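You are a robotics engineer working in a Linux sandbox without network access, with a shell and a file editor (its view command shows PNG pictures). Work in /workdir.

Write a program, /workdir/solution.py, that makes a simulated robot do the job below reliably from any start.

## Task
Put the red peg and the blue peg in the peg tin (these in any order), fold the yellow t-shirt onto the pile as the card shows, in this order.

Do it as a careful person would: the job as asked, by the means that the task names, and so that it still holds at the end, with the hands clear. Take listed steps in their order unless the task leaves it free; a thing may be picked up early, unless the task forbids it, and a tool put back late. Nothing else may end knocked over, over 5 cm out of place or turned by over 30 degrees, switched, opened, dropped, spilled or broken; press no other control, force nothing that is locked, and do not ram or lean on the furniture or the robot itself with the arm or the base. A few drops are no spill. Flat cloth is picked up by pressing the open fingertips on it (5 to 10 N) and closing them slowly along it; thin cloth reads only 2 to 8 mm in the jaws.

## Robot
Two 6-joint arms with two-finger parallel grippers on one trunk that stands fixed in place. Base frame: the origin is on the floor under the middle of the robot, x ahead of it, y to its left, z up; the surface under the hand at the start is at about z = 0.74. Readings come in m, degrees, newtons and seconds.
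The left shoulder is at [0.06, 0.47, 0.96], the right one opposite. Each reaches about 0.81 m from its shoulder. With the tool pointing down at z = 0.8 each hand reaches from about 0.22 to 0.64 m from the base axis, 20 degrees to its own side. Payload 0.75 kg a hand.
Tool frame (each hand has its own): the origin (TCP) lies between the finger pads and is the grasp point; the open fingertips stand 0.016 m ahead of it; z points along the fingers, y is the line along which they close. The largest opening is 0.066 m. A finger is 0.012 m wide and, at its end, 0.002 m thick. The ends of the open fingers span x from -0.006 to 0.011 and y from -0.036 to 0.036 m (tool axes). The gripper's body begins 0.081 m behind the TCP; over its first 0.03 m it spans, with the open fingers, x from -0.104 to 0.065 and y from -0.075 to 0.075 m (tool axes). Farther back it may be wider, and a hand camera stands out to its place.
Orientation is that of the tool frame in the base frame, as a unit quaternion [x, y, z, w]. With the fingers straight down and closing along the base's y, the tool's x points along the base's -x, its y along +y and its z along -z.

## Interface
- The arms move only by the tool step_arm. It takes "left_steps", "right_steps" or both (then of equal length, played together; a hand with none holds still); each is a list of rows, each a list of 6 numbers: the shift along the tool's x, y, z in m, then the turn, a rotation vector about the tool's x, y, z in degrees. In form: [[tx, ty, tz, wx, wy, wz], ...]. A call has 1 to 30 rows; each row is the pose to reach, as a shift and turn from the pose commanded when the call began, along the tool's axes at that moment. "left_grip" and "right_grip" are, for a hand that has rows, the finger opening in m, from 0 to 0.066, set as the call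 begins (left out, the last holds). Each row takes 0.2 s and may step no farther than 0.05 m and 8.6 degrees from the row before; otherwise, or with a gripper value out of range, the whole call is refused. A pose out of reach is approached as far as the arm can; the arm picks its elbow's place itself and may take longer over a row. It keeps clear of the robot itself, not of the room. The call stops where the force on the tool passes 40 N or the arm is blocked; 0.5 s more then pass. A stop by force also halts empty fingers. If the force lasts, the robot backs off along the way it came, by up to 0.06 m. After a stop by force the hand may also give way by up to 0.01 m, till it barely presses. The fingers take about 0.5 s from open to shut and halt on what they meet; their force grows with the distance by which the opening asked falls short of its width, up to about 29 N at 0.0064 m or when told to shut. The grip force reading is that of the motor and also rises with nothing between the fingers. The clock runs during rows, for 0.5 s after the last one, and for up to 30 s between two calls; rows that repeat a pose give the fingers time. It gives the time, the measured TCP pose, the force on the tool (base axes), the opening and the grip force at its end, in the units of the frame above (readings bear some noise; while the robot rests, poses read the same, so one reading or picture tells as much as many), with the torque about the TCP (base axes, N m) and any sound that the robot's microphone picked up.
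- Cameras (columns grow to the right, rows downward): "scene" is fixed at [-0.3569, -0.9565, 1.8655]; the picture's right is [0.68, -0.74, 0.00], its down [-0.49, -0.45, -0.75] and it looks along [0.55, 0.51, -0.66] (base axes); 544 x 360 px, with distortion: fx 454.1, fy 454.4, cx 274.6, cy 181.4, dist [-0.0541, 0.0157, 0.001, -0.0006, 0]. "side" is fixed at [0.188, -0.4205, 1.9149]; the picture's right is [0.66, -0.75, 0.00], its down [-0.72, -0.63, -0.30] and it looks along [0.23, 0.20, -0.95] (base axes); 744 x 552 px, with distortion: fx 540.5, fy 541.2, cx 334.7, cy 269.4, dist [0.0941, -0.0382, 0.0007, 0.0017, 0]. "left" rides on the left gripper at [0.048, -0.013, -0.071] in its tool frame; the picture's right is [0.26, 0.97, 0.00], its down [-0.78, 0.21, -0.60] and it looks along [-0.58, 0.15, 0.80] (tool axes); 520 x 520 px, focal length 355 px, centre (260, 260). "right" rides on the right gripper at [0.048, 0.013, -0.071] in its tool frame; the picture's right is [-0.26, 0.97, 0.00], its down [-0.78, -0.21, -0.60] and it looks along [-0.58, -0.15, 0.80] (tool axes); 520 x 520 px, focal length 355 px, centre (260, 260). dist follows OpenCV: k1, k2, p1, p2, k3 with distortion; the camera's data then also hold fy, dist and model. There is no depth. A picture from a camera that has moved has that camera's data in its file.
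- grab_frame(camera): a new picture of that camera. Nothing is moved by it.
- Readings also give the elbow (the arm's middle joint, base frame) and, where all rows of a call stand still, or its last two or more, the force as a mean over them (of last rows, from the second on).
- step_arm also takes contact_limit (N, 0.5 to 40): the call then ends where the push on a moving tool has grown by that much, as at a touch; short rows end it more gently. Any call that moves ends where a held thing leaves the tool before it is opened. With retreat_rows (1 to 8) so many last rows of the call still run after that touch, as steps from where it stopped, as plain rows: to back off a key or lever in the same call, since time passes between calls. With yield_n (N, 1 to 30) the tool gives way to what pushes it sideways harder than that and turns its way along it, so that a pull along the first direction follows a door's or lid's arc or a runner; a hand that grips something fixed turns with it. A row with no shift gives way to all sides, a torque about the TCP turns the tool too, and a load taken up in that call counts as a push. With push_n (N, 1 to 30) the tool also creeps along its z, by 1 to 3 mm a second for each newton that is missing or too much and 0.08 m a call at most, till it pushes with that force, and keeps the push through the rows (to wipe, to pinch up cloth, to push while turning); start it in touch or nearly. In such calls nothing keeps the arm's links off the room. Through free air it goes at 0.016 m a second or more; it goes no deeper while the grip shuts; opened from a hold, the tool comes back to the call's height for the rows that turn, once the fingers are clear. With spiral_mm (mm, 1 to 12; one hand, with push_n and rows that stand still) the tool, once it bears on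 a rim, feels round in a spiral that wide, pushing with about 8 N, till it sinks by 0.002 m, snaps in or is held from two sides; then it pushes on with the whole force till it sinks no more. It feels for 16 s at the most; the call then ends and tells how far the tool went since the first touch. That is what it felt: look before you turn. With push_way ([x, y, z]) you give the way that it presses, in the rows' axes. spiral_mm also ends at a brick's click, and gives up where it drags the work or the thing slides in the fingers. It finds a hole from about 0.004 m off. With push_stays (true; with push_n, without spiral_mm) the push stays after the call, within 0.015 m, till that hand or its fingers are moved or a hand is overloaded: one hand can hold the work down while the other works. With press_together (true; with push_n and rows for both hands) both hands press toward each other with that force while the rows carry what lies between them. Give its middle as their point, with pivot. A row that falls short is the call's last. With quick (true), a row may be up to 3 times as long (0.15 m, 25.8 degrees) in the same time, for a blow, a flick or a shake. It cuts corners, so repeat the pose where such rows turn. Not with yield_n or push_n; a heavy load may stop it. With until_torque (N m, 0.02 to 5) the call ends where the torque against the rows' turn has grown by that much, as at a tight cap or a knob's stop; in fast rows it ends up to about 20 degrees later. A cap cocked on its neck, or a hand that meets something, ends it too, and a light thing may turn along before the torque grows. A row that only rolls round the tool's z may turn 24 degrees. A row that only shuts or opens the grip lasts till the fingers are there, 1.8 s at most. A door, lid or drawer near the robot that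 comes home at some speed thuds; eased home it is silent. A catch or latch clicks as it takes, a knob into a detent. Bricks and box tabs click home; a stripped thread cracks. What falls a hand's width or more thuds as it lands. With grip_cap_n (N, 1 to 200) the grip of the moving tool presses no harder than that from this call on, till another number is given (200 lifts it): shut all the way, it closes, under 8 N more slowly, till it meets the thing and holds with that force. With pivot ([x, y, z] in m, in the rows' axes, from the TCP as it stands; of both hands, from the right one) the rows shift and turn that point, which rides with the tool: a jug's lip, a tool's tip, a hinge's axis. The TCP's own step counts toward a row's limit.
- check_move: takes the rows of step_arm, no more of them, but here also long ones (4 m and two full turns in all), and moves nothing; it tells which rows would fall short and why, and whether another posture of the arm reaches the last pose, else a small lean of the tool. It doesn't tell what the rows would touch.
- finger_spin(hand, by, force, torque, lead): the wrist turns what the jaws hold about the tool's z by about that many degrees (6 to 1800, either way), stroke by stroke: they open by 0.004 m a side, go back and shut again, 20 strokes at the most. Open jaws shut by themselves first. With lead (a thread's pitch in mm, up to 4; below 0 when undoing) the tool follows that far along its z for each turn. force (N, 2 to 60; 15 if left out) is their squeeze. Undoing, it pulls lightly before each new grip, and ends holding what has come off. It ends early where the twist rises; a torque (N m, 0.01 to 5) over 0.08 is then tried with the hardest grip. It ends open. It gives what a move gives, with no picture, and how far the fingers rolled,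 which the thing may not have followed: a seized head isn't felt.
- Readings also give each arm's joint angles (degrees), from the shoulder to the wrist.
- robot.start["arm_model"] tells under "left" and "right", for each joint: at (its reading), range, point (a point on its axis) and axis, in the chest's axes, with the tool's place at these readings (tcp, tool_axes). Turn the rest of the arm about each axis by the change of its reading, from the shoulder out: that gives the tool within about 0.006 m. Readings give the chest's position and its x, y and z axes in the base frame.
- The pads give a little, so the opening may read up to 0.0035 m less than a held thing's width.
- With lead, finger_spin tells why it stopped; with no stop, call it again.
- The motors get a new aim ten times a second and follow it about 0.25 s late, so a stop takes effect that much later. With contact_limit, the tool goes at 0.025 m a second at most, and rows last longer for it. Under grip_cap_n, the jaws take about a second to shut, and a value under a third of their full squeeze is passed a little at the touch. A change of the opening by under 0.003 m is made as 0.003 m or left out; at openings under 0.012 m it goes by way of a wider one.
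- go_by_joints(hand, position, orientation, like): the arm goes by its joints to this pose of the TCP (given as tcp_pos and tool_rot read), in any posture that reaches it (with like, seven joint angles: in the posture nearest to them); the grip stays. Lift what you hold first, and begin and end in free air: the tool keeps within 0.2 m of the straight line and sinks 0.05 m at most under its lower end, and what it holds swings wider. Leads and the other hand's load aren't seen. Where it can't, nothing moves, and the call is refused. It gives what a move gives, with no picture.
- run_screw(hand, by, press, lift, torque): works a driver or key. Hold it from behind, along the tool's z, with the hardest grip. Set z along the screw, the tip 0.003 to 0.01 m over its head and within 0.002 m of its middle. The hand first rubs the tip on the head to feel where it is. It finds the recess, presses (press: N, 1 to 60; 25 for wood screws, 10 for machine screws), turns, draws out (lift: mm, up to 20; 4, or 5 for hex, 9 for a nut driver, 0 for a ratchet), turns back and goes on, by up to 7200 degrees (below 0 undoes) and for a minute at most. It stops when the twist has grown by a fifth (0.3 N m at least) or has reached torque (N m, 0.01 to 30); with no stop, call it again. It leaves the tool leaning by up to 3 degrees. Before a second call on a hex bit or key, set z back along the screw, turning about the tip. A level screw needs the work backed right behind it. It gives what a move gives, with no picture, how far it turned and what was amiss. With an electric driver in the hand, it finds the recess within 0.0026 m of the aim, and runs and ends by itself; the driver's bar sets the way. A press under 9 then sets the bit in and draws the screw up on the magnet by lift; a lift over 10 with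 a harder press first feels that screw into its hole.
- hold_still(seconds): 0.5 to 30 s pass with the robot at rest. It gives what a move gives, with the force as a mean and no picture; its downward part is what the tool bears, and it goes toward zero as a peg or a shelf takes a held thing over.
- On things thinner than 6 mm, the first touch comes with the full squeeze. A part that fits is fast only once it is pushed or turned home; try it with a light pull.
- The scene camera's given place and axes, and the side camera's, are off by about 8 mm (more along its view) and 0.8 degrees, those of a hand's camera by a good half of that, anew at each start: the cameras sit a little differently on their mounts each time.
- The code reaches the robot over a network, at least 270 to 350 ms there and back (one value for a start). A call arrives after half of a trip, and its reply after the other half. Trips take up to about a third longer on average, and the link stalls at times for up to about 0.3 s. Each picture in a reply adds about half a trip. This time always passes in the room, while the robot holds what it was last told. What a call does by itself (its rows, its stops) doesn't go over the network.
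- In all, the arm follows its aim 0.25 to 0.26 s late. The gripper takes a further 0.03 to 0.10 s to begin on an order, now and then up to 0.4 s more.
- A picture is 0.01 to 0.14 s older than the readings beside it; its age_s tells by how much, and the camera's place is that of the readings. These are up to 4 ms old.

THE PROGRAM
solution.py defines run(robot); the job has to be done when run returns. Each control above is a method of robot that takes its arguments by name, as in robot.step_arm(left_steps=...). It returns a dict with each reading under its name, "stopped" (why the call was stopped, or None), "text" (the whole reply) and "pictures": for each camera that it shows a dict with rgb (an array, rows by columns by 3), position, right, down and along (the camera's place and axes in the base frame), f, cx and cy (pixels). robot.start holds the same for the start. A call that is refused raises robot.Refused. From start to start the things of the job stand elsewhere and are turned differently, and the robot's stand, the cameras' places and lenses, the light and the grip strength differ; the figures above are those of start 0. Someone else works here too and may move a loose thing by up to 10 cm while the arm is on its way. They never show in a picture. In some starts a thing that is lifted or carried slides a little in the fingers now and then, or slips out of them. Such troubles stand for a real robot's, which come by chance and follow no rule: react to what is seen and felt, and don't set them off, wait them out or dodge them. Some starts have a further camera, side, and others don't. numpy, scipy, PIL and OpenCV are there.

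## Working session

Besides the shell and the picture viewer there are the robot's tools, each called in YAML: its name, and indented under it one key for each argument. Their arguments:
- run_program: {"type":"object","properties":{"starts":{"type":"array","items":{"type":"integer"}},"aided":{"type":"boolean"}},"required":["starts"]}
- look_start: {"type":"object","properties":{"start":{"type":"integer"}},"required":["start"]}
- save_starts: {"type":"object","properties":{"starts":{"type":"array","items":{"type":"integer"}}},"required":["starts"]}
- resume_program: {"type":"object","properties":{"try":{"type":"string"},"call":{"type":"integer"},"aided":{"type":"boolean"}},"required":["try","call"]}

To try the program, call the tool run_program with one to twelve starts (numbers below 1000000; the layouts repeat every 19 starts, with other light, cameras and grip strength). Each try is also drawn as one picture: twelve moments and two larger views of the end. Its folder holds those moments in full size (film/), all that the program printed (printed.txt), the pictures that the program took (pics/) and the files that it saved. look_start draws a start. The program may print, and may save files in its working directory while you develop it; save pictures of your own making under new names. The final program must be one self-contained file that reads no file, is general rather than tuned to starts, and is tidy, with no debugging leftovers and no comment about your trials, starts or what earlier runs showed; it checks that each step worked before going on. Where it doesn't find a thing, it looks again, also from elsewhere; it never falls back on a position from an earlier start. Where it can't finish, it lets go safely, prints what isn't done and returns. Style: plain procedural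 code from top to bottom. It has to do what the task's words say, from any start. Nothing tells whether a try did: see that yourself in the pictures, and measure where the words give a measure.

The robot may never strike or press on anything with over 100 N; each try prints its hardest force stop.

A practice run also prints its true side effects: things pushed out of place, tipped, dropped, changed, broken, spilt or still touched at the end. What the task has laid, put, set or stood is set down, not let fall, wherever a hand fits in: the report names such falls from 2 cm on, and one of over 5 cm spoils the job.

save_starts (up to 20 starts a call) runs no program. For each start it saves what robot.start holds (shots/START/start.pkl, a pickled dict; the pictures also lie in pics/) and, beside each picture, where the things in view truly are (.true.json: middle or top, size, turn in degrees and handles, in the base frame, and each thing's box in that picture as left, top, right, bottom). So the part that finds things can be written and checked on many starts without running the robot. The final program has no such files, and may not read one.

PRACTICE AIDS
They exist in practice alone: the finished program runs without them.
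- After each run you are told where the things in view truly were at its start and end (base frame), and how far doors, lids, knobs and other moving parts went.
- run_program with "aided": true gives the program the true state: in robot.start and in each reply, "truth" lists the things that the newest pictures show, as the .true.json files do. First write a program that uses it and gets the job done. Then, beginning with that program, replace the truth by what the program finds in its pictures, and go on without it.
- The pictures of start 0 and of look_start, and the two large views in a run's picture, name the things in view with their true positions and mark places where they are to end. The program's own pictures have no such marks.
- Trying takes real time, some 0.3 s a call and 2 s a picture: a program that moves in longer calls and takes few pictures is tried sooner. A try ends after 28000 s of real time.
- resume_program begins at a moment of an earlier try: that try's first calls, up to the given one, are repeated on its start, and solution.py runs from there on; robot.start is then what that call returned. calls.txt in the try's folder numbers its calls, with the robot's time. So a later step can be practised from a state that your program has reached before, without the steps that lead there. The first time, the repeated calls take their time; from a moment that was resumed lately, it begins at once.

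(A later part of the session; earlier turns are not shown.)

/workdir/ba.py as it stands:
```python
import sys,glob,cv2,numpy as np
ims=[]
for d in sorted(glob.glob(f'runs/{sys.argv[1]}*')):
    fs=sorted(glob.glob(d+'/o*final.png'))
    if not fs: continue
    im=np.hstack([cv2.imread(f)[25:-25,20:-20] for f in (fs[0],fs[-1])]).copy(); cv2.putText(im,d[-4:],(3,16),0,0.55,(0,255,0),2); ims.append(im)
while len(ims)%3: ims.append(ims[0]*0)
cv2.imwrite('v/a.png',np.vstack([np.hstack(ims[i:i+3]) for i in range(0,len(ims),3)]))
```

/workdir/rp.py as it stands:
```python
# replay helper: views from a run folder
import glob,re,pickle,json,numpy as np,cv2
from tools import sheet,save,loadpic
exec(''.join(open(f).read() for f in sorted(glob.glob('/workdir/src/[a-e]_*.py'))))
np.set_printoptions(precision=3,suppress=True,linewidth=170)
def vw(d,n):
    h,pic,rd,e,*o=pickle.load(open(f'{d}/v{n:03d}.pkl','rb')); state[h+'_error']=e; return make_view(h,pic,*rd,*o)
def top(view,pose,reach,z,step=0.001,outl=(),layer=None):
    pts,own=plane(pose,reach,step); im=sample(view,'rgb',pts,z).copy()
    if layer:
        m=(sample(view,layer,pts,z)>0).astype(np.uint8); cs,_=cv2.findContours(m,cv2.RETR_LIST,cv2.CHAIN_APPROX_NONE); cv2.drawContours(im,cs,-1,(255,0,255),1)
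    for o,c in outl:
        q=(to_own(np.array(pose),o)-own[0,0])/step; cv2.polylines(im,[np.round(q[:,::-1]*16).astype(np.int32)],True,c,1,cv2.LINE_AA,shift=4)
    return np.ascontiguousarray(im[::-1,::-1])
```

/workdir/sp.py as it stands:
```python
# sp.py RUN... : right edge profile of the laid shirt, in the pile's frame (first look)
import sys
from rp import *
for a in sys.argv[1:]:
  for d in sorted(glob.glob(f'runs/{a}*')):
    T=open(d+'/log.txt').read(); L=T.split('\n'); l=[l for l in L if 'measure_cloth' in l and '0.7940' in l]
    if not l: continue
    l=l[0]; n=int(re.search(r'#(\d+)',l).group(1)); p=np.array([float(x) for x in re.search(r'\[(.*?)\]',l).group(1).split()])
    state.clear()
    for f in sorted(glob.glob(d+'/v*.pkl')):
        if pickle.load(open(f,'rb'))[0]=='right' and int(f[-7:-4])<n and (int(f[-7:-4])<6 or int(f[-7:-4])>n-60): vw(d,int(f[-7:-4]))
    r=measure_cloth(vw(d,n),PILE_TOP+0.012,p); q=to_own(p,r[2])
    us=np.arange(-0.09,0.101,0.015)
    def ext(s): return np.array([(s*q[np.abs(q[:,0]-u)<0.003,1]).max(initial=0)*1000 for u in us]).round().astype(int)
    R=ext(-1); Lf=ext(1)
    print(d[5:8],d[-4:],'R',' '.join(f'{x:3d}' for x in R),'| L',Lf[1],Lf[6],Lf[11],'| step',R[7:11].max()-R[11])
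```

run_program:
  starts: [1463,1464,1465,1467,1469,1470,1471,1474,1479,1480,1487,1491]

```text
start 1463: the program ran to its end; ended at 380 s after 238 calls; force stops 1, the hardest at 44 N; side effects: none; picture: runs/070_start1463/film.png
truly, at the start (base frame, m): red peg middle [0.324, 0.203, 0.748], turned -159.0 degrees; wash tin top [0.395, 0.07, 0.744], turned -90.0 degrees; blue peg middle [0.28, 0.014, 0.748], turned 105.0 degrees; yellow t-shirt middle [0.431, -0.28, 0.742], its own corners (two of the hem, then the upper outer ends) [[0.209, -0.458, 0.742], [0.191, -0.126, 0.742], [0.533, -0.022, 0.743], [0.559, -0.526, 0.743]], the middle of its top edge [0.634, -0.269, 0.742], 100% lying open; peg tin middle [0.395, 0.07, 0.757], turned -90.0 degrees
truly, at the end (base frame, m): red peg middle [0.41, 0.069, 0.752], turned -87.0 degrees; wash tin top [0.387, 0.073, 0.744], turned -90.0 degrees; blue peg middle [0.373, 0.078, 0.752], turned 90.0 degrees; yellow t-shirt middle [0.339, -0.71, 0.795], its own corners (two of the hem, then the upper outer ends) [[0.377, -0.745, 0.789], [0.387, -0.756, 0.785], [0.421, -0.683, 0.791], [0.384, -0.764, 0.795]], the middle of its top edge [0.459, -0.75, 0.775], 29% lying open; folded blue t-shirt middle [0.344, -0.71, 0.771], turned -105.0 degrees; folded green t-shirt middle [0.354, -0.709, 0.75], turned -108.0 degrees
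Done.

start 1464: the program ran to its end; ended at 351 s after 227 calls; force stops 0; side effects: none; picture: runs/070_start1464/film.png
truly, at the start (base frame, m): red peg middle [0.322, 0.294, 0.748], turned -81.0 degrees; wash tin top [0.445, 0.22, 0.744], turned -90.0 degrees; blue peg middle [0.41, 0.106, 0.748], turned 21.0 degrees; yellow t-shirt middle [0.481, -0.129, 0.742], its own corners (two of the hem, then the upper outer ends) [[0.259, -0.308, 0.742], [0.241, 0.025, 0.742], [0.583, 0.129, 0.743], [0.609, -0.376, 0.743]], the middle of its top edge [0.684, -0.119, 0.742], 100% lying open; peg tin middle [0.445, 0.22, 0.757], turned -90.0 degrees
truly, at the end (base frame, m): red peg middle [0.423, 0.219, 0.752], turned -86.0 degrees; wash tin top [0.444, 0.22, 0.744], turned -90.0 degrees; blue peg middle [0.455, 0.22, 0.752], turned 91.0 degrees; yellow t-shirt middle [0.379, -0.521, 0.796], its own corners (two of the hem, then the upper outer ends) [[0.435, -0.554, 0.789], [0.454, -0.539, 0.797], [0.434, -0.481, 0.793], [0.422, -0.582, 0.799]], the middle of its top edge [0.501, -0.531, 0.783], 26% lying open; folded blue t-shirt middle [0.393, -0.515, 0.771], turned -94.0 degrees; folded green t-shirt middle [0.403, -0.515, 0.75], turned -97.0 degrees; peg tin middle [0.444, 0.22, 0.757], turned -90.0 degrees
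Done.

start 1465: the program ran to its end; ended at 455 s after 281 calls; force stops 1, the hardest at 40 N; side effects: none; picture: runs/070_start1465/film.png
truly, at the start (base frame, m): red peg middle [0.291, 0.068, 0.748], turned -33.0 degrees; wash tin top [0.445, 0.12, 0.744], turned -90.0 degrees; blue peg middle [0.454, 0.281, 0.748], turned 5.0 degrees; yellow t-shirt middle [0.481, -0.23, 0.742], its own corners (two of the hem, then the upper outer ends) [[0.259, -0.408, 0.742], [0.241, -0.076, 0.742], [0.583, 0.028, 0.743], [0.609, -0.476, 0.743]], the middle of its top edge [0.684, -0.219, 0.742], 100% lying open; peg tin middle [0.445, 0.12, 0.757], turned -90.0 degrees
truly, at the end (base frame, m): red peg middle [0.421, 0.124, 0.752], turned -91.0 degrees; wash tin top [0.442, 0.121, 0.744], turned -90.0 degrees; blue peg middle [0.453, 0.121, 0.752], turned 91.0 degrees; yellow t-shirt middle [0.37, -0.64, 0.795], its own corners (two of the hem, then the upper outer ends) [[0.46, -0.604, 0.787], [0.432, -0.667, 0.789], [0.433, -0.591, 0.792], [0.411, -0.71, 0.798]], the middle of its top edge [0.463, -0.644, 0.783], 26% lying open; folded blue t-shirt middle [0.379, -0.637, 0.771], turned -93.0 degrees; folded green t-shirt middle [0.389, -0.637, 0.75], turned -96.0 degrees; peg tin middle [0.442, 0.121, 0.757], turned -90.0 degrees
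Done.

start 1467: the program ran to its end; ended at 344 s after 216 calls; force stops 0; side effects: none; picture: runs/070_start1467/film.png
truly, at the start (base frame, m): red peg middle [0.369, 0.033, 0.748], turned -163.0 degrees; wash tin top [0.418, 0.176, 0.744], turned -157.0 degrees; blue peg middle [0.268, 0.247, 0.748], turned 170.0 degrees; yellow t-shirt middle [0.481, -0.23, 0.742], its own corners (two of the hem, then the upper outer ends) [[0.259, -0.408, 0.742], [0.241, -0.076, 0.742], [0.583, 0.028, 0.743], [0.609, -0.476, 0.743]], the middle of its top edge [0.684, -0.219, 0.742], 100% lying open; peg tin middle [0.418, 0.176, 0.757], turned -157.0 degrees
truly, at the end (base frame, m): red peg middle [0.41, 0.19, 0.752], turned -156.0 degrees; wash tin top [0.418, 0.175, 0.744], turned -157.0 degrees; blue peg middle [0.425, 0.164, 0.752], turned -156.0 degrees; yellow t-shirt middle [0.43, -0.645, 0.795], its own corners (two of the hem, then the upper outer ends) [[0.512, -0.633, 0.787], [0.502, -0.677, 0.785], [0.5, -0.598, 0.791], [0.472, -0.705, 0.803]], the middle of its top edge [0.553, -0.641, 0.783], 28% lying open; folded blue t-shirt middle [0.448, -0.641, 0.771], turned -98.0 degrees; folded green t-shirt middle [0.458, -0.644, 0.75], turned -101.0 degrees; peg tin middle [0.418, 0.175, 0.757], turned -157.0 degrees
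Done.

start 1469: the program ran to its end; ended at 310 s after 195 calls; force stops 0; side effects: none; picture: runs/070_start1469/film.png
truly, at the start (base frame, m): red peg middle [0.369, 0.117, 0.748], turned -80.0 degrees; wash tin top [0.455, 0.08, 0.744], turned 83.0 degrees; blue peg middle [0.317, 0.175, 0.748], turned -79.0 degrees; yellow t-shirt middle [0.531, -0.28, 0.742], its own corners (two of the hem, then the upper outer ends) [[0.309, -0.458, 0.742], [0.291, -0.126, 0.742], [0.633, -0.022, 0.743], [0.659, -0.526, 0.743]], the middle of its top edge [0.734, -0.269, 0.742], 100% lying open; peg tin middle [0.455, 0.08, 0.757], turned 83.0 degrees
truly, at the end (base frame, m): red peg middle [0.43, 0.085, 0.752], turned -96.0 degrees; wash tin top [0.453, 0.081, 0.744], turned 83.0 degrees; blue peg middle [0.462, 0.083, 0.752], turned -96.0 degrees; yellow t-shirt middle [0.533, -0.694, 0.796], its own corners (two of the hem, then the upper outer ends) [[0.602, -0.706, 0.79], [0.612, -0.695, 0.794], [0.582, -0.646, 0.789], [0.585, -0.738, 0.796]], the middle of its top edge [0.652, -0.669, 0.783], 27% lying open; folded blue t-shirt middle [0.545, -0.689, 0.771], turned -85.0 degrees; folded green t-shirt middle [0.557, -0.682, 0.75], turned -88.0 degrees
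Done.

start 1470: the program ran to its end; ended at 355 s after 219 calls; force stops 0; side effects: none; picture: runs/070_start1470/film.png
truly, at the start (base frame, m): red peg middle [0.352, 0.227, 0.748], turned -32.0 degrees; wash tin top [0.445, 0.12, 0.744], turned -90.0 degrees; blue peg middle [0.298, 0.072, 0.748], turned -154.0 degrees; yellow t-shirt middle [0.481, -0.229, 0.742], its own corners (two of the hem, then the upper outer ends) [[0.259, -0.408, 0.742], [0.241, -0.075, 0.742], [0.583, 0.029, 0.743], [0.609, -0.476, 0.743]], the middle of its top edge [0.684, -0.219, 0.742], 100% lying open; peg tin middle [0.445, 0.12, 0.757], turned -90.0 degrees
truly, at the end (base frame, m): red peg middle [0.425, 0.127, 0.752], turned -91.0 degrees; wash tin top [0.443, 0.121, 0.744], turned -90.0 degrees; blue peg middle [0.455, 0.119, 0.752], turned -90.0 degrees; yellow t-shirt middle [0.438, -0.648, 0.796], its own corners (two of the hem, then the upper outer ends) [[0.498, -0.579, 0.789], [0.503, -0.623, 0.789], [0.487, -0.577, 0.793], [0.508, -0.687, 0.801]], the middle of its top edge [0.548, -0.621, 0.786], 26% lying open; folded blue t-shirt middle [0.447, -0.647, 0.771], turned -75.0 degrees; folded green t-shirt middle [0.456, -0.634, 0.75], turned -78.0 degrees; peg tin middle [0.443, 0.121, 0.757], turned -90.0 degrees
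Done.

start 1471: the program ran to its end; ended at 368 s after 234 calls; force stops 1, the hardest at 40 N; side effects: none; picture: runs/070_start1471/film.png
truly, at the start (base frame, m): red peg middle [0.464, 0.157, 0.748], turned 82.0 degrees; wash tin top [0.352, 0.241, 0.744], turned -9.0 degrees; blue peg middle [0.302, 0.011, 0.748], turned -4.0 degrees; yellow t-shirt middle [0.481, -0.23, 0.742], its own corners (two of the hem, then the upper outer ends) [[0.259, -0.408, 0.742], [0.241, -0.076, 0.742], [0.583, 0.028, 0.743], [0.609, -0.476, 0.743]], the middle of its top edge [0.684, -0.219, 0.742], 100% lying open; peg tin middle [0.352, 0.241, 0.757], turned -9.0 degrees
truly, at the end (base frame, m): red peg middle [0.359, 0.264, 0.752], turned 171.0 degrees; wash tin top [0.352, 0.242, 0.744], turned -9.0 degrees; blue peg middle [0.354, 0.228, 0.752], turned -8.0 degrees; yellow t-shirt middle [0.382, -0.605, 0.795], its own corners (two of the hem, then the upper outer ends) [[0.471, -0.618, 0.79], [0.446, -0.651, 0.788], [0.451, -0.571, 0.798], [0.393, -0.68, 0.796]], the middle of its top edge [0.489, -0.658, 0.783], 26% lying open; folded blue t-shirt middle [0.398, -0.606, 0.771], turned -116.0 degrees; folded green t-shirt middle [0.407, -0.602, 0.75], turned -119.0 degrees; peg tin middle [0.352, 0.242, 0.757], turned -9.0 degrees
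Done.

start 1474: the program ran to its end; ended at 377 s after 236 calls; force stops 1, the hardest at 40 N; side effects: none; picture: runs/070_start1474/film.png
truly, at the start (base frame, m): red peg middle [0.3, 0.028, 0.748], turned 65.0 degrees; wash tin top [0.445, 0.07, 0.744], turned -90.0 degrees; blue peg middle [0.343, 0.161, 0.748], turned 141.0 degrees; yellow t-shirt middle [0.481, -0.28, 0.742], its own corners (two of the hem, then the upper outer ends) [[0.259, -0.458, 0.742], [0.241, -0.126, 0.742], [0.583, -0.022, 0.743], [0.609, -0.526, 0.743]], the middle of its top edge [0.684, -0.269, 0.742], 100% lying open; peg tin middle [0.445, 0.07, 0.757], turned -90.0 degrees
truly, at the end (base frame, m): red peg middle [0.457, 0.073, 0.752], turned 86.0 degrees; wash tin top [0.437, 0.072, 0.744], turned -90.0 degrees; blue peg middle [0.422, 0.072, 0.752], turned 90.0 degrees; yellow t-shirt middle [0.394, -0.687, 0.795], its own corners (two of the hem, then the upper outer ends) [[0.478, -0.63, 0.787], [0.469, -0.716, 0.786], [0.453, -0.64, 0.791], [0.441, -0.749, 0.799]], the middle of its top edge [0.514, -0.707, 0.783], 27% lying open; folded blue t-shirt middle [0.414, -0.679, 0.771], turned -98.0 degrees; folded green t-shirt middle [0.424, -0.683, 0.75], turned -101.0 degrees
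Done.

start 1479: the program ran to its end; ended at 345 s after 218 calls; force stops 0; side effects: none; picture: runs/070_start1479/film.png
truly, at the start (base frame, m): red peg middle [0.377, 0.029, 0.748], turned 54.0 degrees; wash tin top [0.346, 0.244, 0.744], turned -176.0 degrees; blue peg middle [0.294, 0.116, 0.748], turned 57.0 degrees; yellow t-shirt middle [0.481, -0.229, 0.742], its own corners (two of the hem, then the upper outer ends) [[0.259, -0.408, 0.742], [0.241, -0.075, 0.742], [0.583, 0.029, 0.743], [0.609, -0.476, 0.743]], the middle of its top edge [0.684, -0.219, 0.742], 100% lying open; peg tin middle [0.346, 0.244, 0.757], turned -176.0 degrees
truly, at the end (base frame, m): red peg middle [0.343, 0.266, 0.752], turned 6.0 degrees; wash tin top [0.346, 0.244, 0.744], turned -176.0 degrees; blue peg middle [0.356, 0.235, 0.752], turned 7.0 degrees; yellow t-shirt middle [0.465, -0.633, 0.795], its own corners (two of the hem, then the upper outer ends) [[0.561, -0.584, 0.793], [0.536, -0.659, 0.788], [0.528, -0.586, 0.792], [0.516, -0.689, 0.798]], the middle of its top edge [0.588, -0.641, 0.783], 28% lying open; peg tin middle [0.346, 0.244, 0.757], turned -176.0 degrees; folded blue t-shirt middle [0.474, -0.632, 0.771], turned -93.0 degrees; folded green t-shirt middle [0.484, -0.632, 0.75], turned -96.0 degrees
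Done.

start 1480: the program ran to its end; ended at 335 s after 207 calls; force stops 0; side effects: none; picture: runs/070_start1480/film.png
truly, at the start (base frame, m): red peg middle [0.328, 0.06, 0.748], turned -82.0 degrees; wash tin top [0.495, 0.12, 0.744], turned -90.0 degrees; blue peg middle [0.392, 0.129, 0.748], turned 123.0 degrees; yellow t-shirt middle [0.531, -0.23, 0.742], its own corners (two of the hem, then the upper outer ends) [[0.309, -0.408, 0.742], [0.291, -0.076, 0.742], [0.633, 0.028, 0.743], [0.659, -0.476, 0.743]], the middle of its top edge [0.734, -0.219, 0.742], 100% lying open; peg tin middle [0.495, 0.12, 0.757], turned -90.0 degrees
truly, at the end (base frame, m): red peg middle [0.513, 0.123, 0.752], turned -90.0 degrees; wash tin top [0.493, 0.121, 0.744], turned -90.0 degrees; blue peg middle [0.479, 0.126, 0.752], turned 90.0 degrees; yellow t-shirt middle [0.449, -0.607, 0.796], its own corners (two of the hem, then the upper outer ends) [[0.513, -0.613, 0.789], [0.527, -0.606, 0.787], [0.492, -0.55, 0.789], [0.514, -0.647, 0.798]], the middle of its top edge [0.568, -0.582, 0.783], 27% lying open; folded blue t-shirt middle [0.455, -0.606, 0.771], turned -76.0 degrees; folded green t-shirt middle [0.465, -0.594, 0.75], turned -78.0 degrees
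Done.

start 1487: the program ran to its end; ended at 372 s after 218 calls; force stops 0; side effects: none; picture: runs/070_start1487/film.png
truly, at the start (base frame, m): red peg middle [0.276, 0.146, 0.748], turned -151.0 degrees; wash tin top [0.395, 0.02, 0.744], turned -90.0 degrees; blue peg middle [0.255, -0.077, 0.748], turned 26.0 degrees; yellow t-shirt middle [0.431, -0.33, 0.742], its own corners (two of the hem, then the upper outer ends) [[0.209, -0.508, 0.742], [0.191, -0.176, 0.742], [0.533, -0.072, 0.743], [0.559, -0.576, 0.743]], the middle of its top edge [0.634, -0.319, 0.742], 100% lying open; peg tin middle [0.395, 0.02, 0.757], turned -90.0 degrees; folding card middle [0.789, -0.509, 0.873], turned -85.0 degrees
truly, at the end (base frame, m): red peg middle [0.409, 0.02, 0.752], turned -90.0 degrees; wash tin top [0.391, 0.021, 0.744], turned -90.0 degrees; blue peg middle [0.377, 0.019, 0.752], turned 86.0 degrees; yellow t-shirt middle [0.362, -0.738, 0.795], its own corners (two of the hem, then the upper outer ends) [[0.429, -0.639, 0.786], [0.439, -0.73, 0.79], [0.403, -0.674, 0.789], [0.42, -0.781, 0.796]], the middle of its top edge [0.469, -0.694, 0.783], 27% lying open; folded blue t-shirt middle [0.367, -0.737, 0.771], turned -72.0 degrees; folded green t-shirt middle [0.376, -0.726, 0.75], turned -75.0 degrees
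Done.

start 1491: the program ran to its end; ended at 353 s after 222 calls; force stops 0; side effects: none; picture: runs/070_start1491/film.png
truly, at the start (base frame, m): red peg middle [0.388, 0.013, 0.748], turned 99.0 degrees; wash tin top [0.495, 0.02, 0.744], turned -90.0 degrees; blue peg middle [0.402, 0.18, 0.748], turned -90.0 degrees; yellow t-shirt middle [0.531, -0.33, 0.742], its own corners (two of the hem, then the upper outer ends) [[0.309, -0.508, 0.742], [0.291, -0.176, 0.742], [0.633, -0.072, 0.743], [0.659, -0.576, 0.743]], the middle of its top edge [0.734, -0.319, 0.742], 100% lying open; peg tin middle [0.495, 0.02, 0.757], turned -90.0 degrees
truly, at the end (base frame, m): red peg middle [0.472, 0.022, 0.752], turned 96.0 degrees; wash tin top [0.487, 0.023, 0.744], turned -88.0 degrees; blue peg middle [0.502, 0.028, 0.752], turned -90.0 degrees; yellow t-shirt middle [0.518, -0.75, 0.795], its own corners (two of the hem, then the upper outer ends) [[0.577, -0.763, 0.789], [0.593, -0.764, 0.788], [0.568, -0.698, 0.791], [0.574, -0.778, 0.798]], the middle of its top edge [0.639, -0.736, 0.782], 29% lying open
Done.
```

```bash
cd /workdir; python3 pr.py 070; for d in runs/070*; do echo ${d: -4} $(grep -h "^FINAL\|cover_hem" $d/log.txt | sed 's/.*cover_hem.*->/cover/' | tr -s ' ' | tr '\n' '|' | cut -c1-220); done; python3 ba.py 070
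```

```text
070_start1463 stick L R far near [11 11 17  2] over pile [-1 12  8  5] yaw -9.0
070_start1464 stick L R far near [ 7 10 11  7] over pile [-10   2   7   5] yaw 0.0
070_start1465 stick L R far near [ 4 10 14  3] over pile [-6 10 10  4] yaw -4.0
070_start1467 stick L R far near [17 15 13 12] over pile [ 3 14  2 14] yaw 0.0
070_start1469 stick L R far near [ 9 12 10  5] over pile [ 2  4  7 -2] yaw 1.0
070_start1470 stick L R far near [ 6  8 16  2] over pile [-3 -3  9 -4] yaw 1.0
070_start1471 stick L R far near [11 14 11 10] over pile [-14   7   2   9] yaw -3.0
070_start1474 stick L R far near [13 10 12  6] over pile [-7 14  0  9] yaw 1.0
070_start1479 stick L R far near [14  9 14  5] over pile [-3 10  8  3] yaw -4.0
070_start1480 stick L R far near [ 3 11 11  7] over pile [ 2  4 15  1] yaw -1.0
070_start1487 stick L R far near [ 4 13 11  3] over pile [ 4  0  3 -9] yaw 4.0
070_start1491 stick L R far near [7 8 8 2] over pile [ 9  1  9 -6] yaw 1.0
[[ 8. 11. 12.  5. -2.  6.  7.  3.]
 [14. 14. 16. 10.  4. 14. 10.  9.]
 [17. 15. 17. 12.  9. 14. 15. 14.]]
1463 FINAL [-3. 5.] -2.0 [224. 194.] 0.798 askew 9|cover True|FINAL [ 3. -4.] -6.0 [227. 182.] 0.841 askew 15|
1464 FINAL [-8. 4.] 1.5 [225. 178.] 0.814 askew 10|cover True|FINAL [-2. -4.] -2.5 [225. 168.] 0.852 askew 8|
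1465 FINAL [-5. 3.] -7.5 [217. 188.] 0.898 askew 18|cover True|FINAL [-0. -6.] -7.0 [224. 175.] 0.856 askew 20|
1467 FINAL [-7. -8.] 3.0 [230. 185.] 0.912 askew 14|cover False|
1469 FINAL [ 0. -2.] 1.5 [220. 181.] 0.929 askew 5|cover False|
1470 FINAL [ 0. 10.] -5.5 [218. 175.] 0.829 askew 21|cover False|FINAL [2. 2.] -1.0 [219. 176.] 0.823 askew 4|
1471 FINAL [3. 0.] -8.0 [220. 184.] 0.819 askew 17|cover True|FINAL [ 6. -8.] -9.5 [221. 169.] 0.851 askew 27|FINAL [-3. -7.] -1.5 [222. 171.] 0.924 askew 10|
1474 FINAL [ 1. -5.] 0.0 [227. 189.] 0.853 askew 5|cover True|FINAL [ 2. -17.] -3.0 [227. 179.] 0.865 askew 22|FINAL [ -7. -12.] 1.0 [226. 181.] 0.941 askew 13|
1479 FINAL [-3. 1.] 2.5 [223. 190.] 0.809 askew 7|cover True|FINAL [ 1. -3.] -2.0 [225. 181.] 0.835 askew 7|
1480 FINAL [6. 4.] -4.0 [225. 185.] 0.85 askew 13|cover False|
1487 FINAL [3. 1.] 1.0 [211. 179.] 0.958 askew 5|cover False|
1491 FINAL [ 4. 16.] -3.5 [222. 188.] 0.818 askew 22|cover True|FINAL [ 5. 11.] -4.5 [222. 187.] 0.839 askew 20|FINAL [3. 4.] 1.5 [221. 185.] 0.954 askew 6|
```

View /workdir/v/a.png

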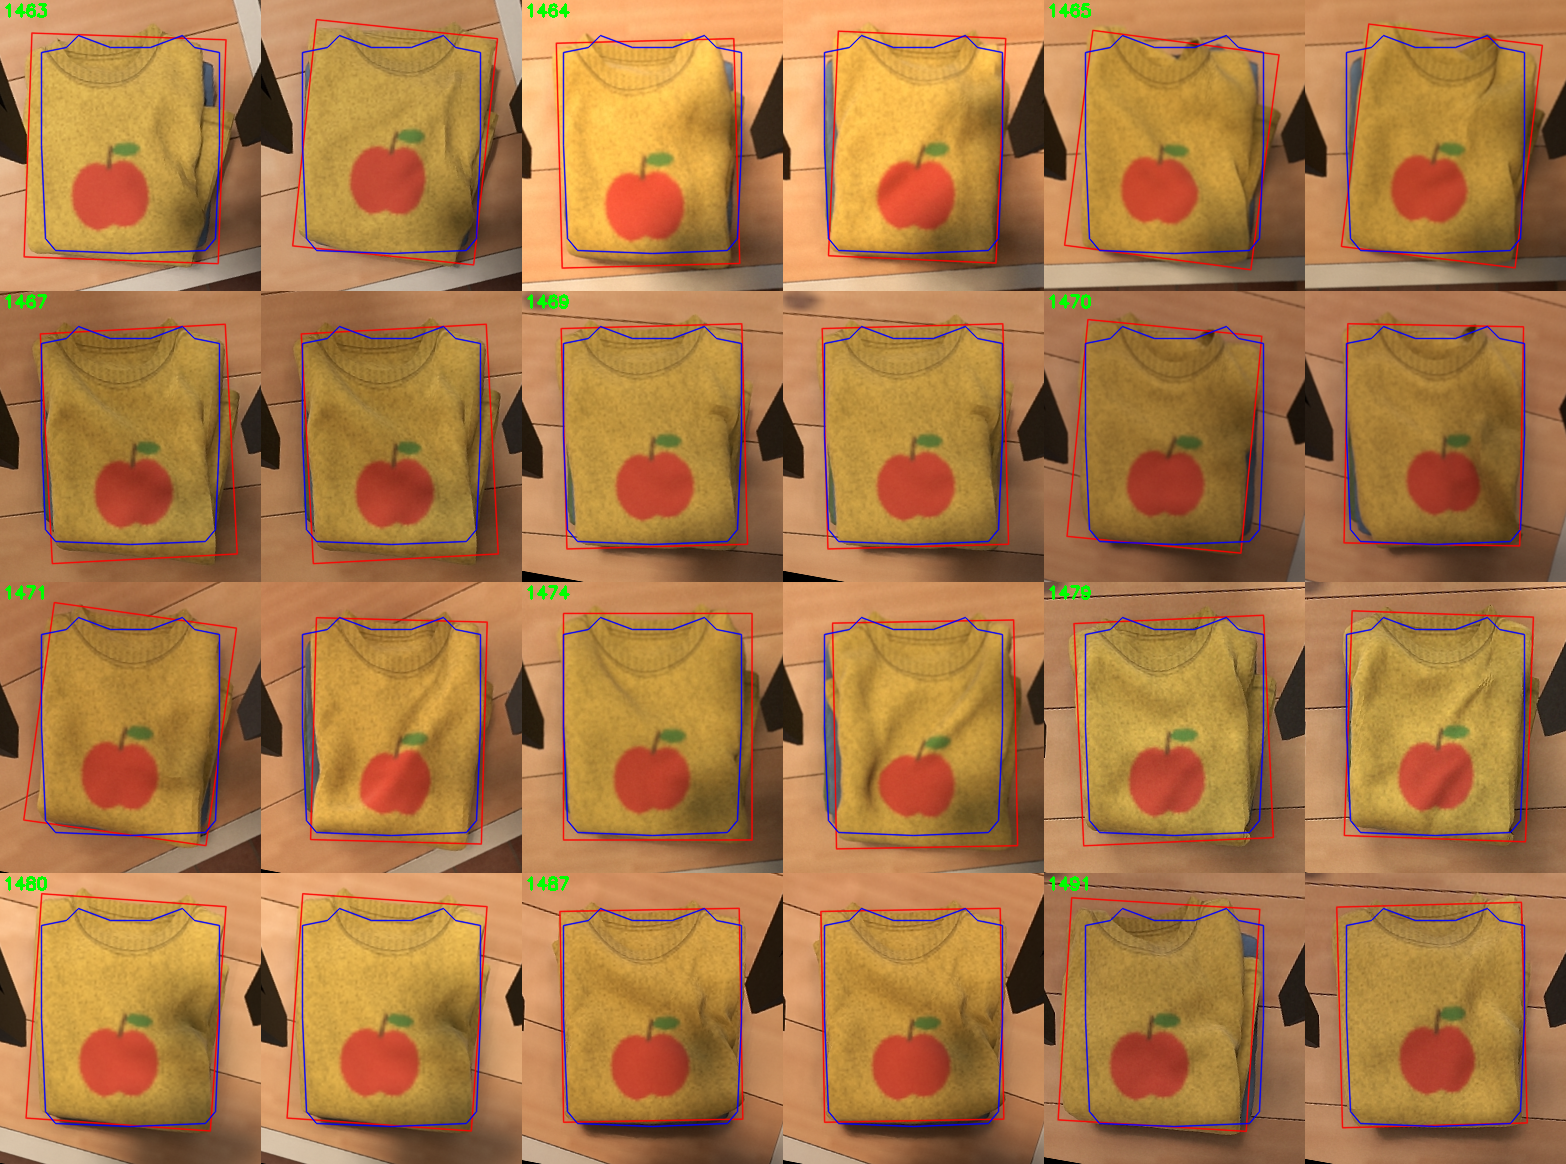

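```bash
cd /workdir; python3 sp.py 070; for d in runs/070*; do echo ${d: -4} $(grep -h " tug(" $d/log.txt | sed 's/.* tug(\[[^]]*\],//' | tr -s ' ' | tr '\n' '|' | cut -c1-200); done; grep -n "carry_peg\|tin_stayed\|lower_to\|STOP\|in_tin\|fold_corner\|fold_sleeve\|slide\|fold_hem_up\|turn_onto" runs/070_start1465/log.txt | cut -c1-170
```

```text
070 1463 R  68  73  76  82  87  93  97  97  96  71  71  71  71 | L 103 96 103 | step 26
070 1464 R  76  72  73  76  79  82  82  87  88  91  74  70  67 | L 84 91 98 | step 21
070 1465 R  72  73  73  82  87  91  96 101 105  82  80  75  72 | L 91 92 87 | step 30
070 1467 R  85  87  91  93  97  99 101 105 107 105  91  93  91 | L 75 85 93 | step 14
070 1469 R  81  82  82  83  84  85  91  92  95  98  89  89  88 | L 77 86 96 | step 9
070 1470 R  67  69  69  71  70  73  78  78  83  85  87  86  82 | L 90 93 92 | step 1
070 1471 R  68  71  75  79  83  90  93  99 100  99  87  87  87 | L 92 89 87 | step 13
070 1474 R  94  92  94  96  99 101 103 101 103 106  92  90  88 | L 86 87 92 | step 16
070 1479 R  74  75  81  84  87  91  92  93  99 100  78  81  80 | L 87 96 103 | step 19
070 1480 R  79  80  79  79  82  85  87  91  93  95  88  89  92 | L 90 95 94 | step 6
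070 1487 R  85  90  87  85  85  86  87  88  84  87  93  92  91 | L 86 87 97 | step 1
070 1491 R  65  68  70  73  74  77  78  81  84  85  80  65  64 | L 113 112 106 | step 20
1463
1464
1465
1467
1469
1470 [-0.065 -0.087],-90,[ 0.006 -0.016]) -> None|
1471 [-0.11 0.051],180,[-0.02 -0.017]) -> None|
1474 [-0.045 0.089],90,[-0.012 0.007]) -> None|
1479
1480
1487
1491 [-0.067 -0.094],-90,[ 0. -0.017]) -> None|
28:39.8 #27 lower_to([0.295 0.07  0.743],#) -> -0.0002
32:45.2 #31 tin_stayed([ 0.445  0.121 89.847],#) -> True
38:52.2 #36 lower_to([0.433 0.121 0.749],#,[0.433 0.121 0.749]) -> 0.0002
41:55.2 #38 carry_peg([  0.295   0.07  325.273],[ 0.445  0.121 89.847],0.0120) -> [0.432 0.122 0.82 ]
44:56.7 #40 in_tin(view,red,[ 0.441  0.122 90.027]) -> [-0.022  0.013]
69:94.7 #64 in_tin(view,red,[ 0.442  0.125 90.129]) -> [-0.024  0.012]
94:133.0 #88 in_tin(view,red,[ 0.442  0.125 90.057]) -> [-0.024  0.012]
120:172.1 #113 lower_to([0.455 0.283 0.743],#) -> 0.0010
124:178.4 #117 tin_stayed([ 0.442  0.125 90.057],#) -> True
130:185.4 #122 lower_to([0.456 0.125 0.749],#,[0.454 0.125 0.749]) -> 0.0002
133:189.0 #124 carry_peg([0.455 0.283 2.697],[ 0.442  0.125 90.057],-0.0142) -> [0.449 0.128 0.821]
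136:190.4 #126 in_tin(view,red,[ 0.443  0.125 90.063]) -> [-0.024  0.021]
137:190.4 #126 in_tin(view,blue,[ 0.443  0.125 90.063]) -> [ 0.027 -0.011]
163:228.6 #149 fold_corner([ 0.254 -0.239  2.551],-1) -> True
176:252.0 #160 fold_sleeve([ 0.254 -0.239  2.551],-1) -> True
190:272.5 #172 fold_corner([ 0.252 -0.241  1.725],1) -> True
203:292.9 #183 fold_sleeve([ 0.252 -0.241  1.725],1) -> True
225:      mv t=318.3 #202 p=[ 0.2909 -0.2364  0.7603] d=[0 0 0] F=[-0.4, 0.6, 5.7] gap=0.0532 STOP stopped in row 1 (right hand): the force on the tool passed its limit a
227:      mv t=321.0 #204 p=[ 0.3007 -0.2376  0.76  ] d=[0 0 0] F=[-0.1, 1.4, 4.3] gap=0.0251 STOP stopped in row 1 (right hand): the held thing left the tool; the comman
235:332.9 #210 fold_hem_up([ 0.465 -0.247 -1.275],0.4270) -> True
242:344.9 #216 slide([ 0.551 -0.247 -0.775],[ 0.389 -0.372 -2.305],0,0,0.0060) -> None
282:406.9 #253 turn_onto_pile([ 0.39  -0.373 -2.805],0.1603,[ 0.378 -0.641 -2.468]) -> True
```

```bash
cd /workdir; sed -n '/^def askew/,/^def measure_on_pile/p' src/e_shirt.py; sed -n '/^    smooth_on(pile)/,/^    return None/p' src/e_shirt.py
```

```text
def askew(packet, pile):
    """How far the worst corner of the folded shirt lies from its place on the pile."""
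    return np.abs(to_own(pile, to_base(packet, CORNERS)) - CORNERS).max()


def tugged(packet, place, pull):
    """The pose that the folded shirt takes when a place on it is drawn aside, both given in its own frame."""
    lever = np.array([[0, -1], [1, 0]]) @ (place - WEIGHT) / SPREAD
    turn = lever @ pull / (1 + lever @ lever)
    return turned(np.array([*to_base(packet, pull - turn * lever), packet[2]]), WEIGHT, np.degrees(turn / SPREAD))


def plan_tug(packet, size, pile):
    """The place on the shirt's edge, its outward heading and the pull that best square the shirt on the pile.

    The pile has to show beside that place, for the outer finger to stand on.  None if no pull gains much.
    """
    least, plan = askew(packet, pile) - 0.006, None
    for outward, along in TUG_PLACES:
        if outward != -90 and askew(packet, pile) < 0.022:                  # a pinch on the other edges leaves a dent
            continue
        place = (unit(outward) / 2 + along * unit(outward + 90)) * size
        if (FOLDED_SIZE / 2 * unit(outward) - to_own(pile, to_base(packet, place))) @ unit(outward) < 0.008:
            continue
        for angle, length in product(range(-60, 61, 10), np.arange(0.008, 0.04, 0.003)):
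            pull = length * unit(outward + angle)
            cost = askew(tugged(packet, place - 0.025 * unit(outward), pull), pile) + 0.03 * length + 0.005 * (outward != -90)
            if cost < least:
                least, plan = cost, (place, outward, pull)
    return plan


def tug(packet, place, outward, pull, follow=0.8, stages=CLOSING, inset=0.0):
    """Pinches an edge of the shirt on the pile and draws it aside."""
    edge, inward = on(packet, *place, PILE_TOP - TABLE + 0.001), -way(packet[2] + outward)
    roll = -90 if outward == 180 else 0
    choices = [leaning(facing(packet[2], tilt, roll), bearing(inward), 7) for tilt in sorted(range(-20, 45), key=abs)]
    first = next((c for c in choices if feasible("right", *tips_at(edge, c))), choices[0])
    last = Rotation.from_euler("z", tugged(packet, place, pull)[2] - packet[2], degrees=True).as_matrix() @ first
    edge = close_edge(edge, packet[2] + outward, first, PILE_TOP + 0.015)
    pinch_edge(edge + inset * inward, inward, first, follow, stages)
    start = reading("right")[0]
    end = start + on(packet, *pull) - on(packet, 0, 0) + 0.004 * inward     # the pinch itself draws the edge out a little
    move("right", [(start + UP * 0.02, first), (end + UP * 0.02, last), (end + UP * 0.008, last)], step=0.01)
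    let_go(UP * 0.012 - 0.03 * inward, 0.035)


def cover_hem(packet, size, cloth, pile):
    """Draws the right shoulder over the hem, if that shows beside it.  Tells whether it did."""
    u, v = to_own(pile, cloth).T
    place = to_own(pile, packet)[0] + size[0] / 2 - 0.032
    shoulder, hem = (np.max(-v[part], initial=0) for part in (np.abs(u - place) < 0.005, (u > 0) & (u < place)))
    if not (0.01 < hem - shoulder < 0.045 and shoulder < FOLDED_SIZE[1] / 2):
        return False
    pull = min(hem, 0.102) - shoulder + 0.003
    tug(pile, np.array([place, -shoulder]), -90, np.array([0, -pull]), 0.6, NARROW_CLOSING, max(shoulder - 0.081, 0))
    return True


def smooth_on(pile):
    """Strokes flat the edge by which the shirt was carried onto the pile."""
    for u in (-0.028, 0):
        comb(np.array([*to_base(pile, (u, 0)), pile[2] - 90]), EDGE_STROKE, PILE_TOP - TABLE + 0.033)


def measure_on_pile(pile):
    smooth_on(pile)
    found = measure_on_pile(pile)
    if found is not None and cover_hem(*found, pile):
        found = measure_on_pile(pile)
    for _ in range(2):
        plan = None if found is None or askew(found[0], pile) < 0.016 else plan_tug(*found[:2], pile)
        if plan is None:
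            break
        tug(found[0], *plan)
        found = measure_on_pile(pile)
    if found is None:
        return "the folded t-shirt is not on the pile"
    if askew(found[0], pile) > TOLERANCE or np.abs(found[1] - FOLDED_SIZE).max() > TOLERANCE:
        return "the folded t-shirt does not lie square on the pile"
    return None
```

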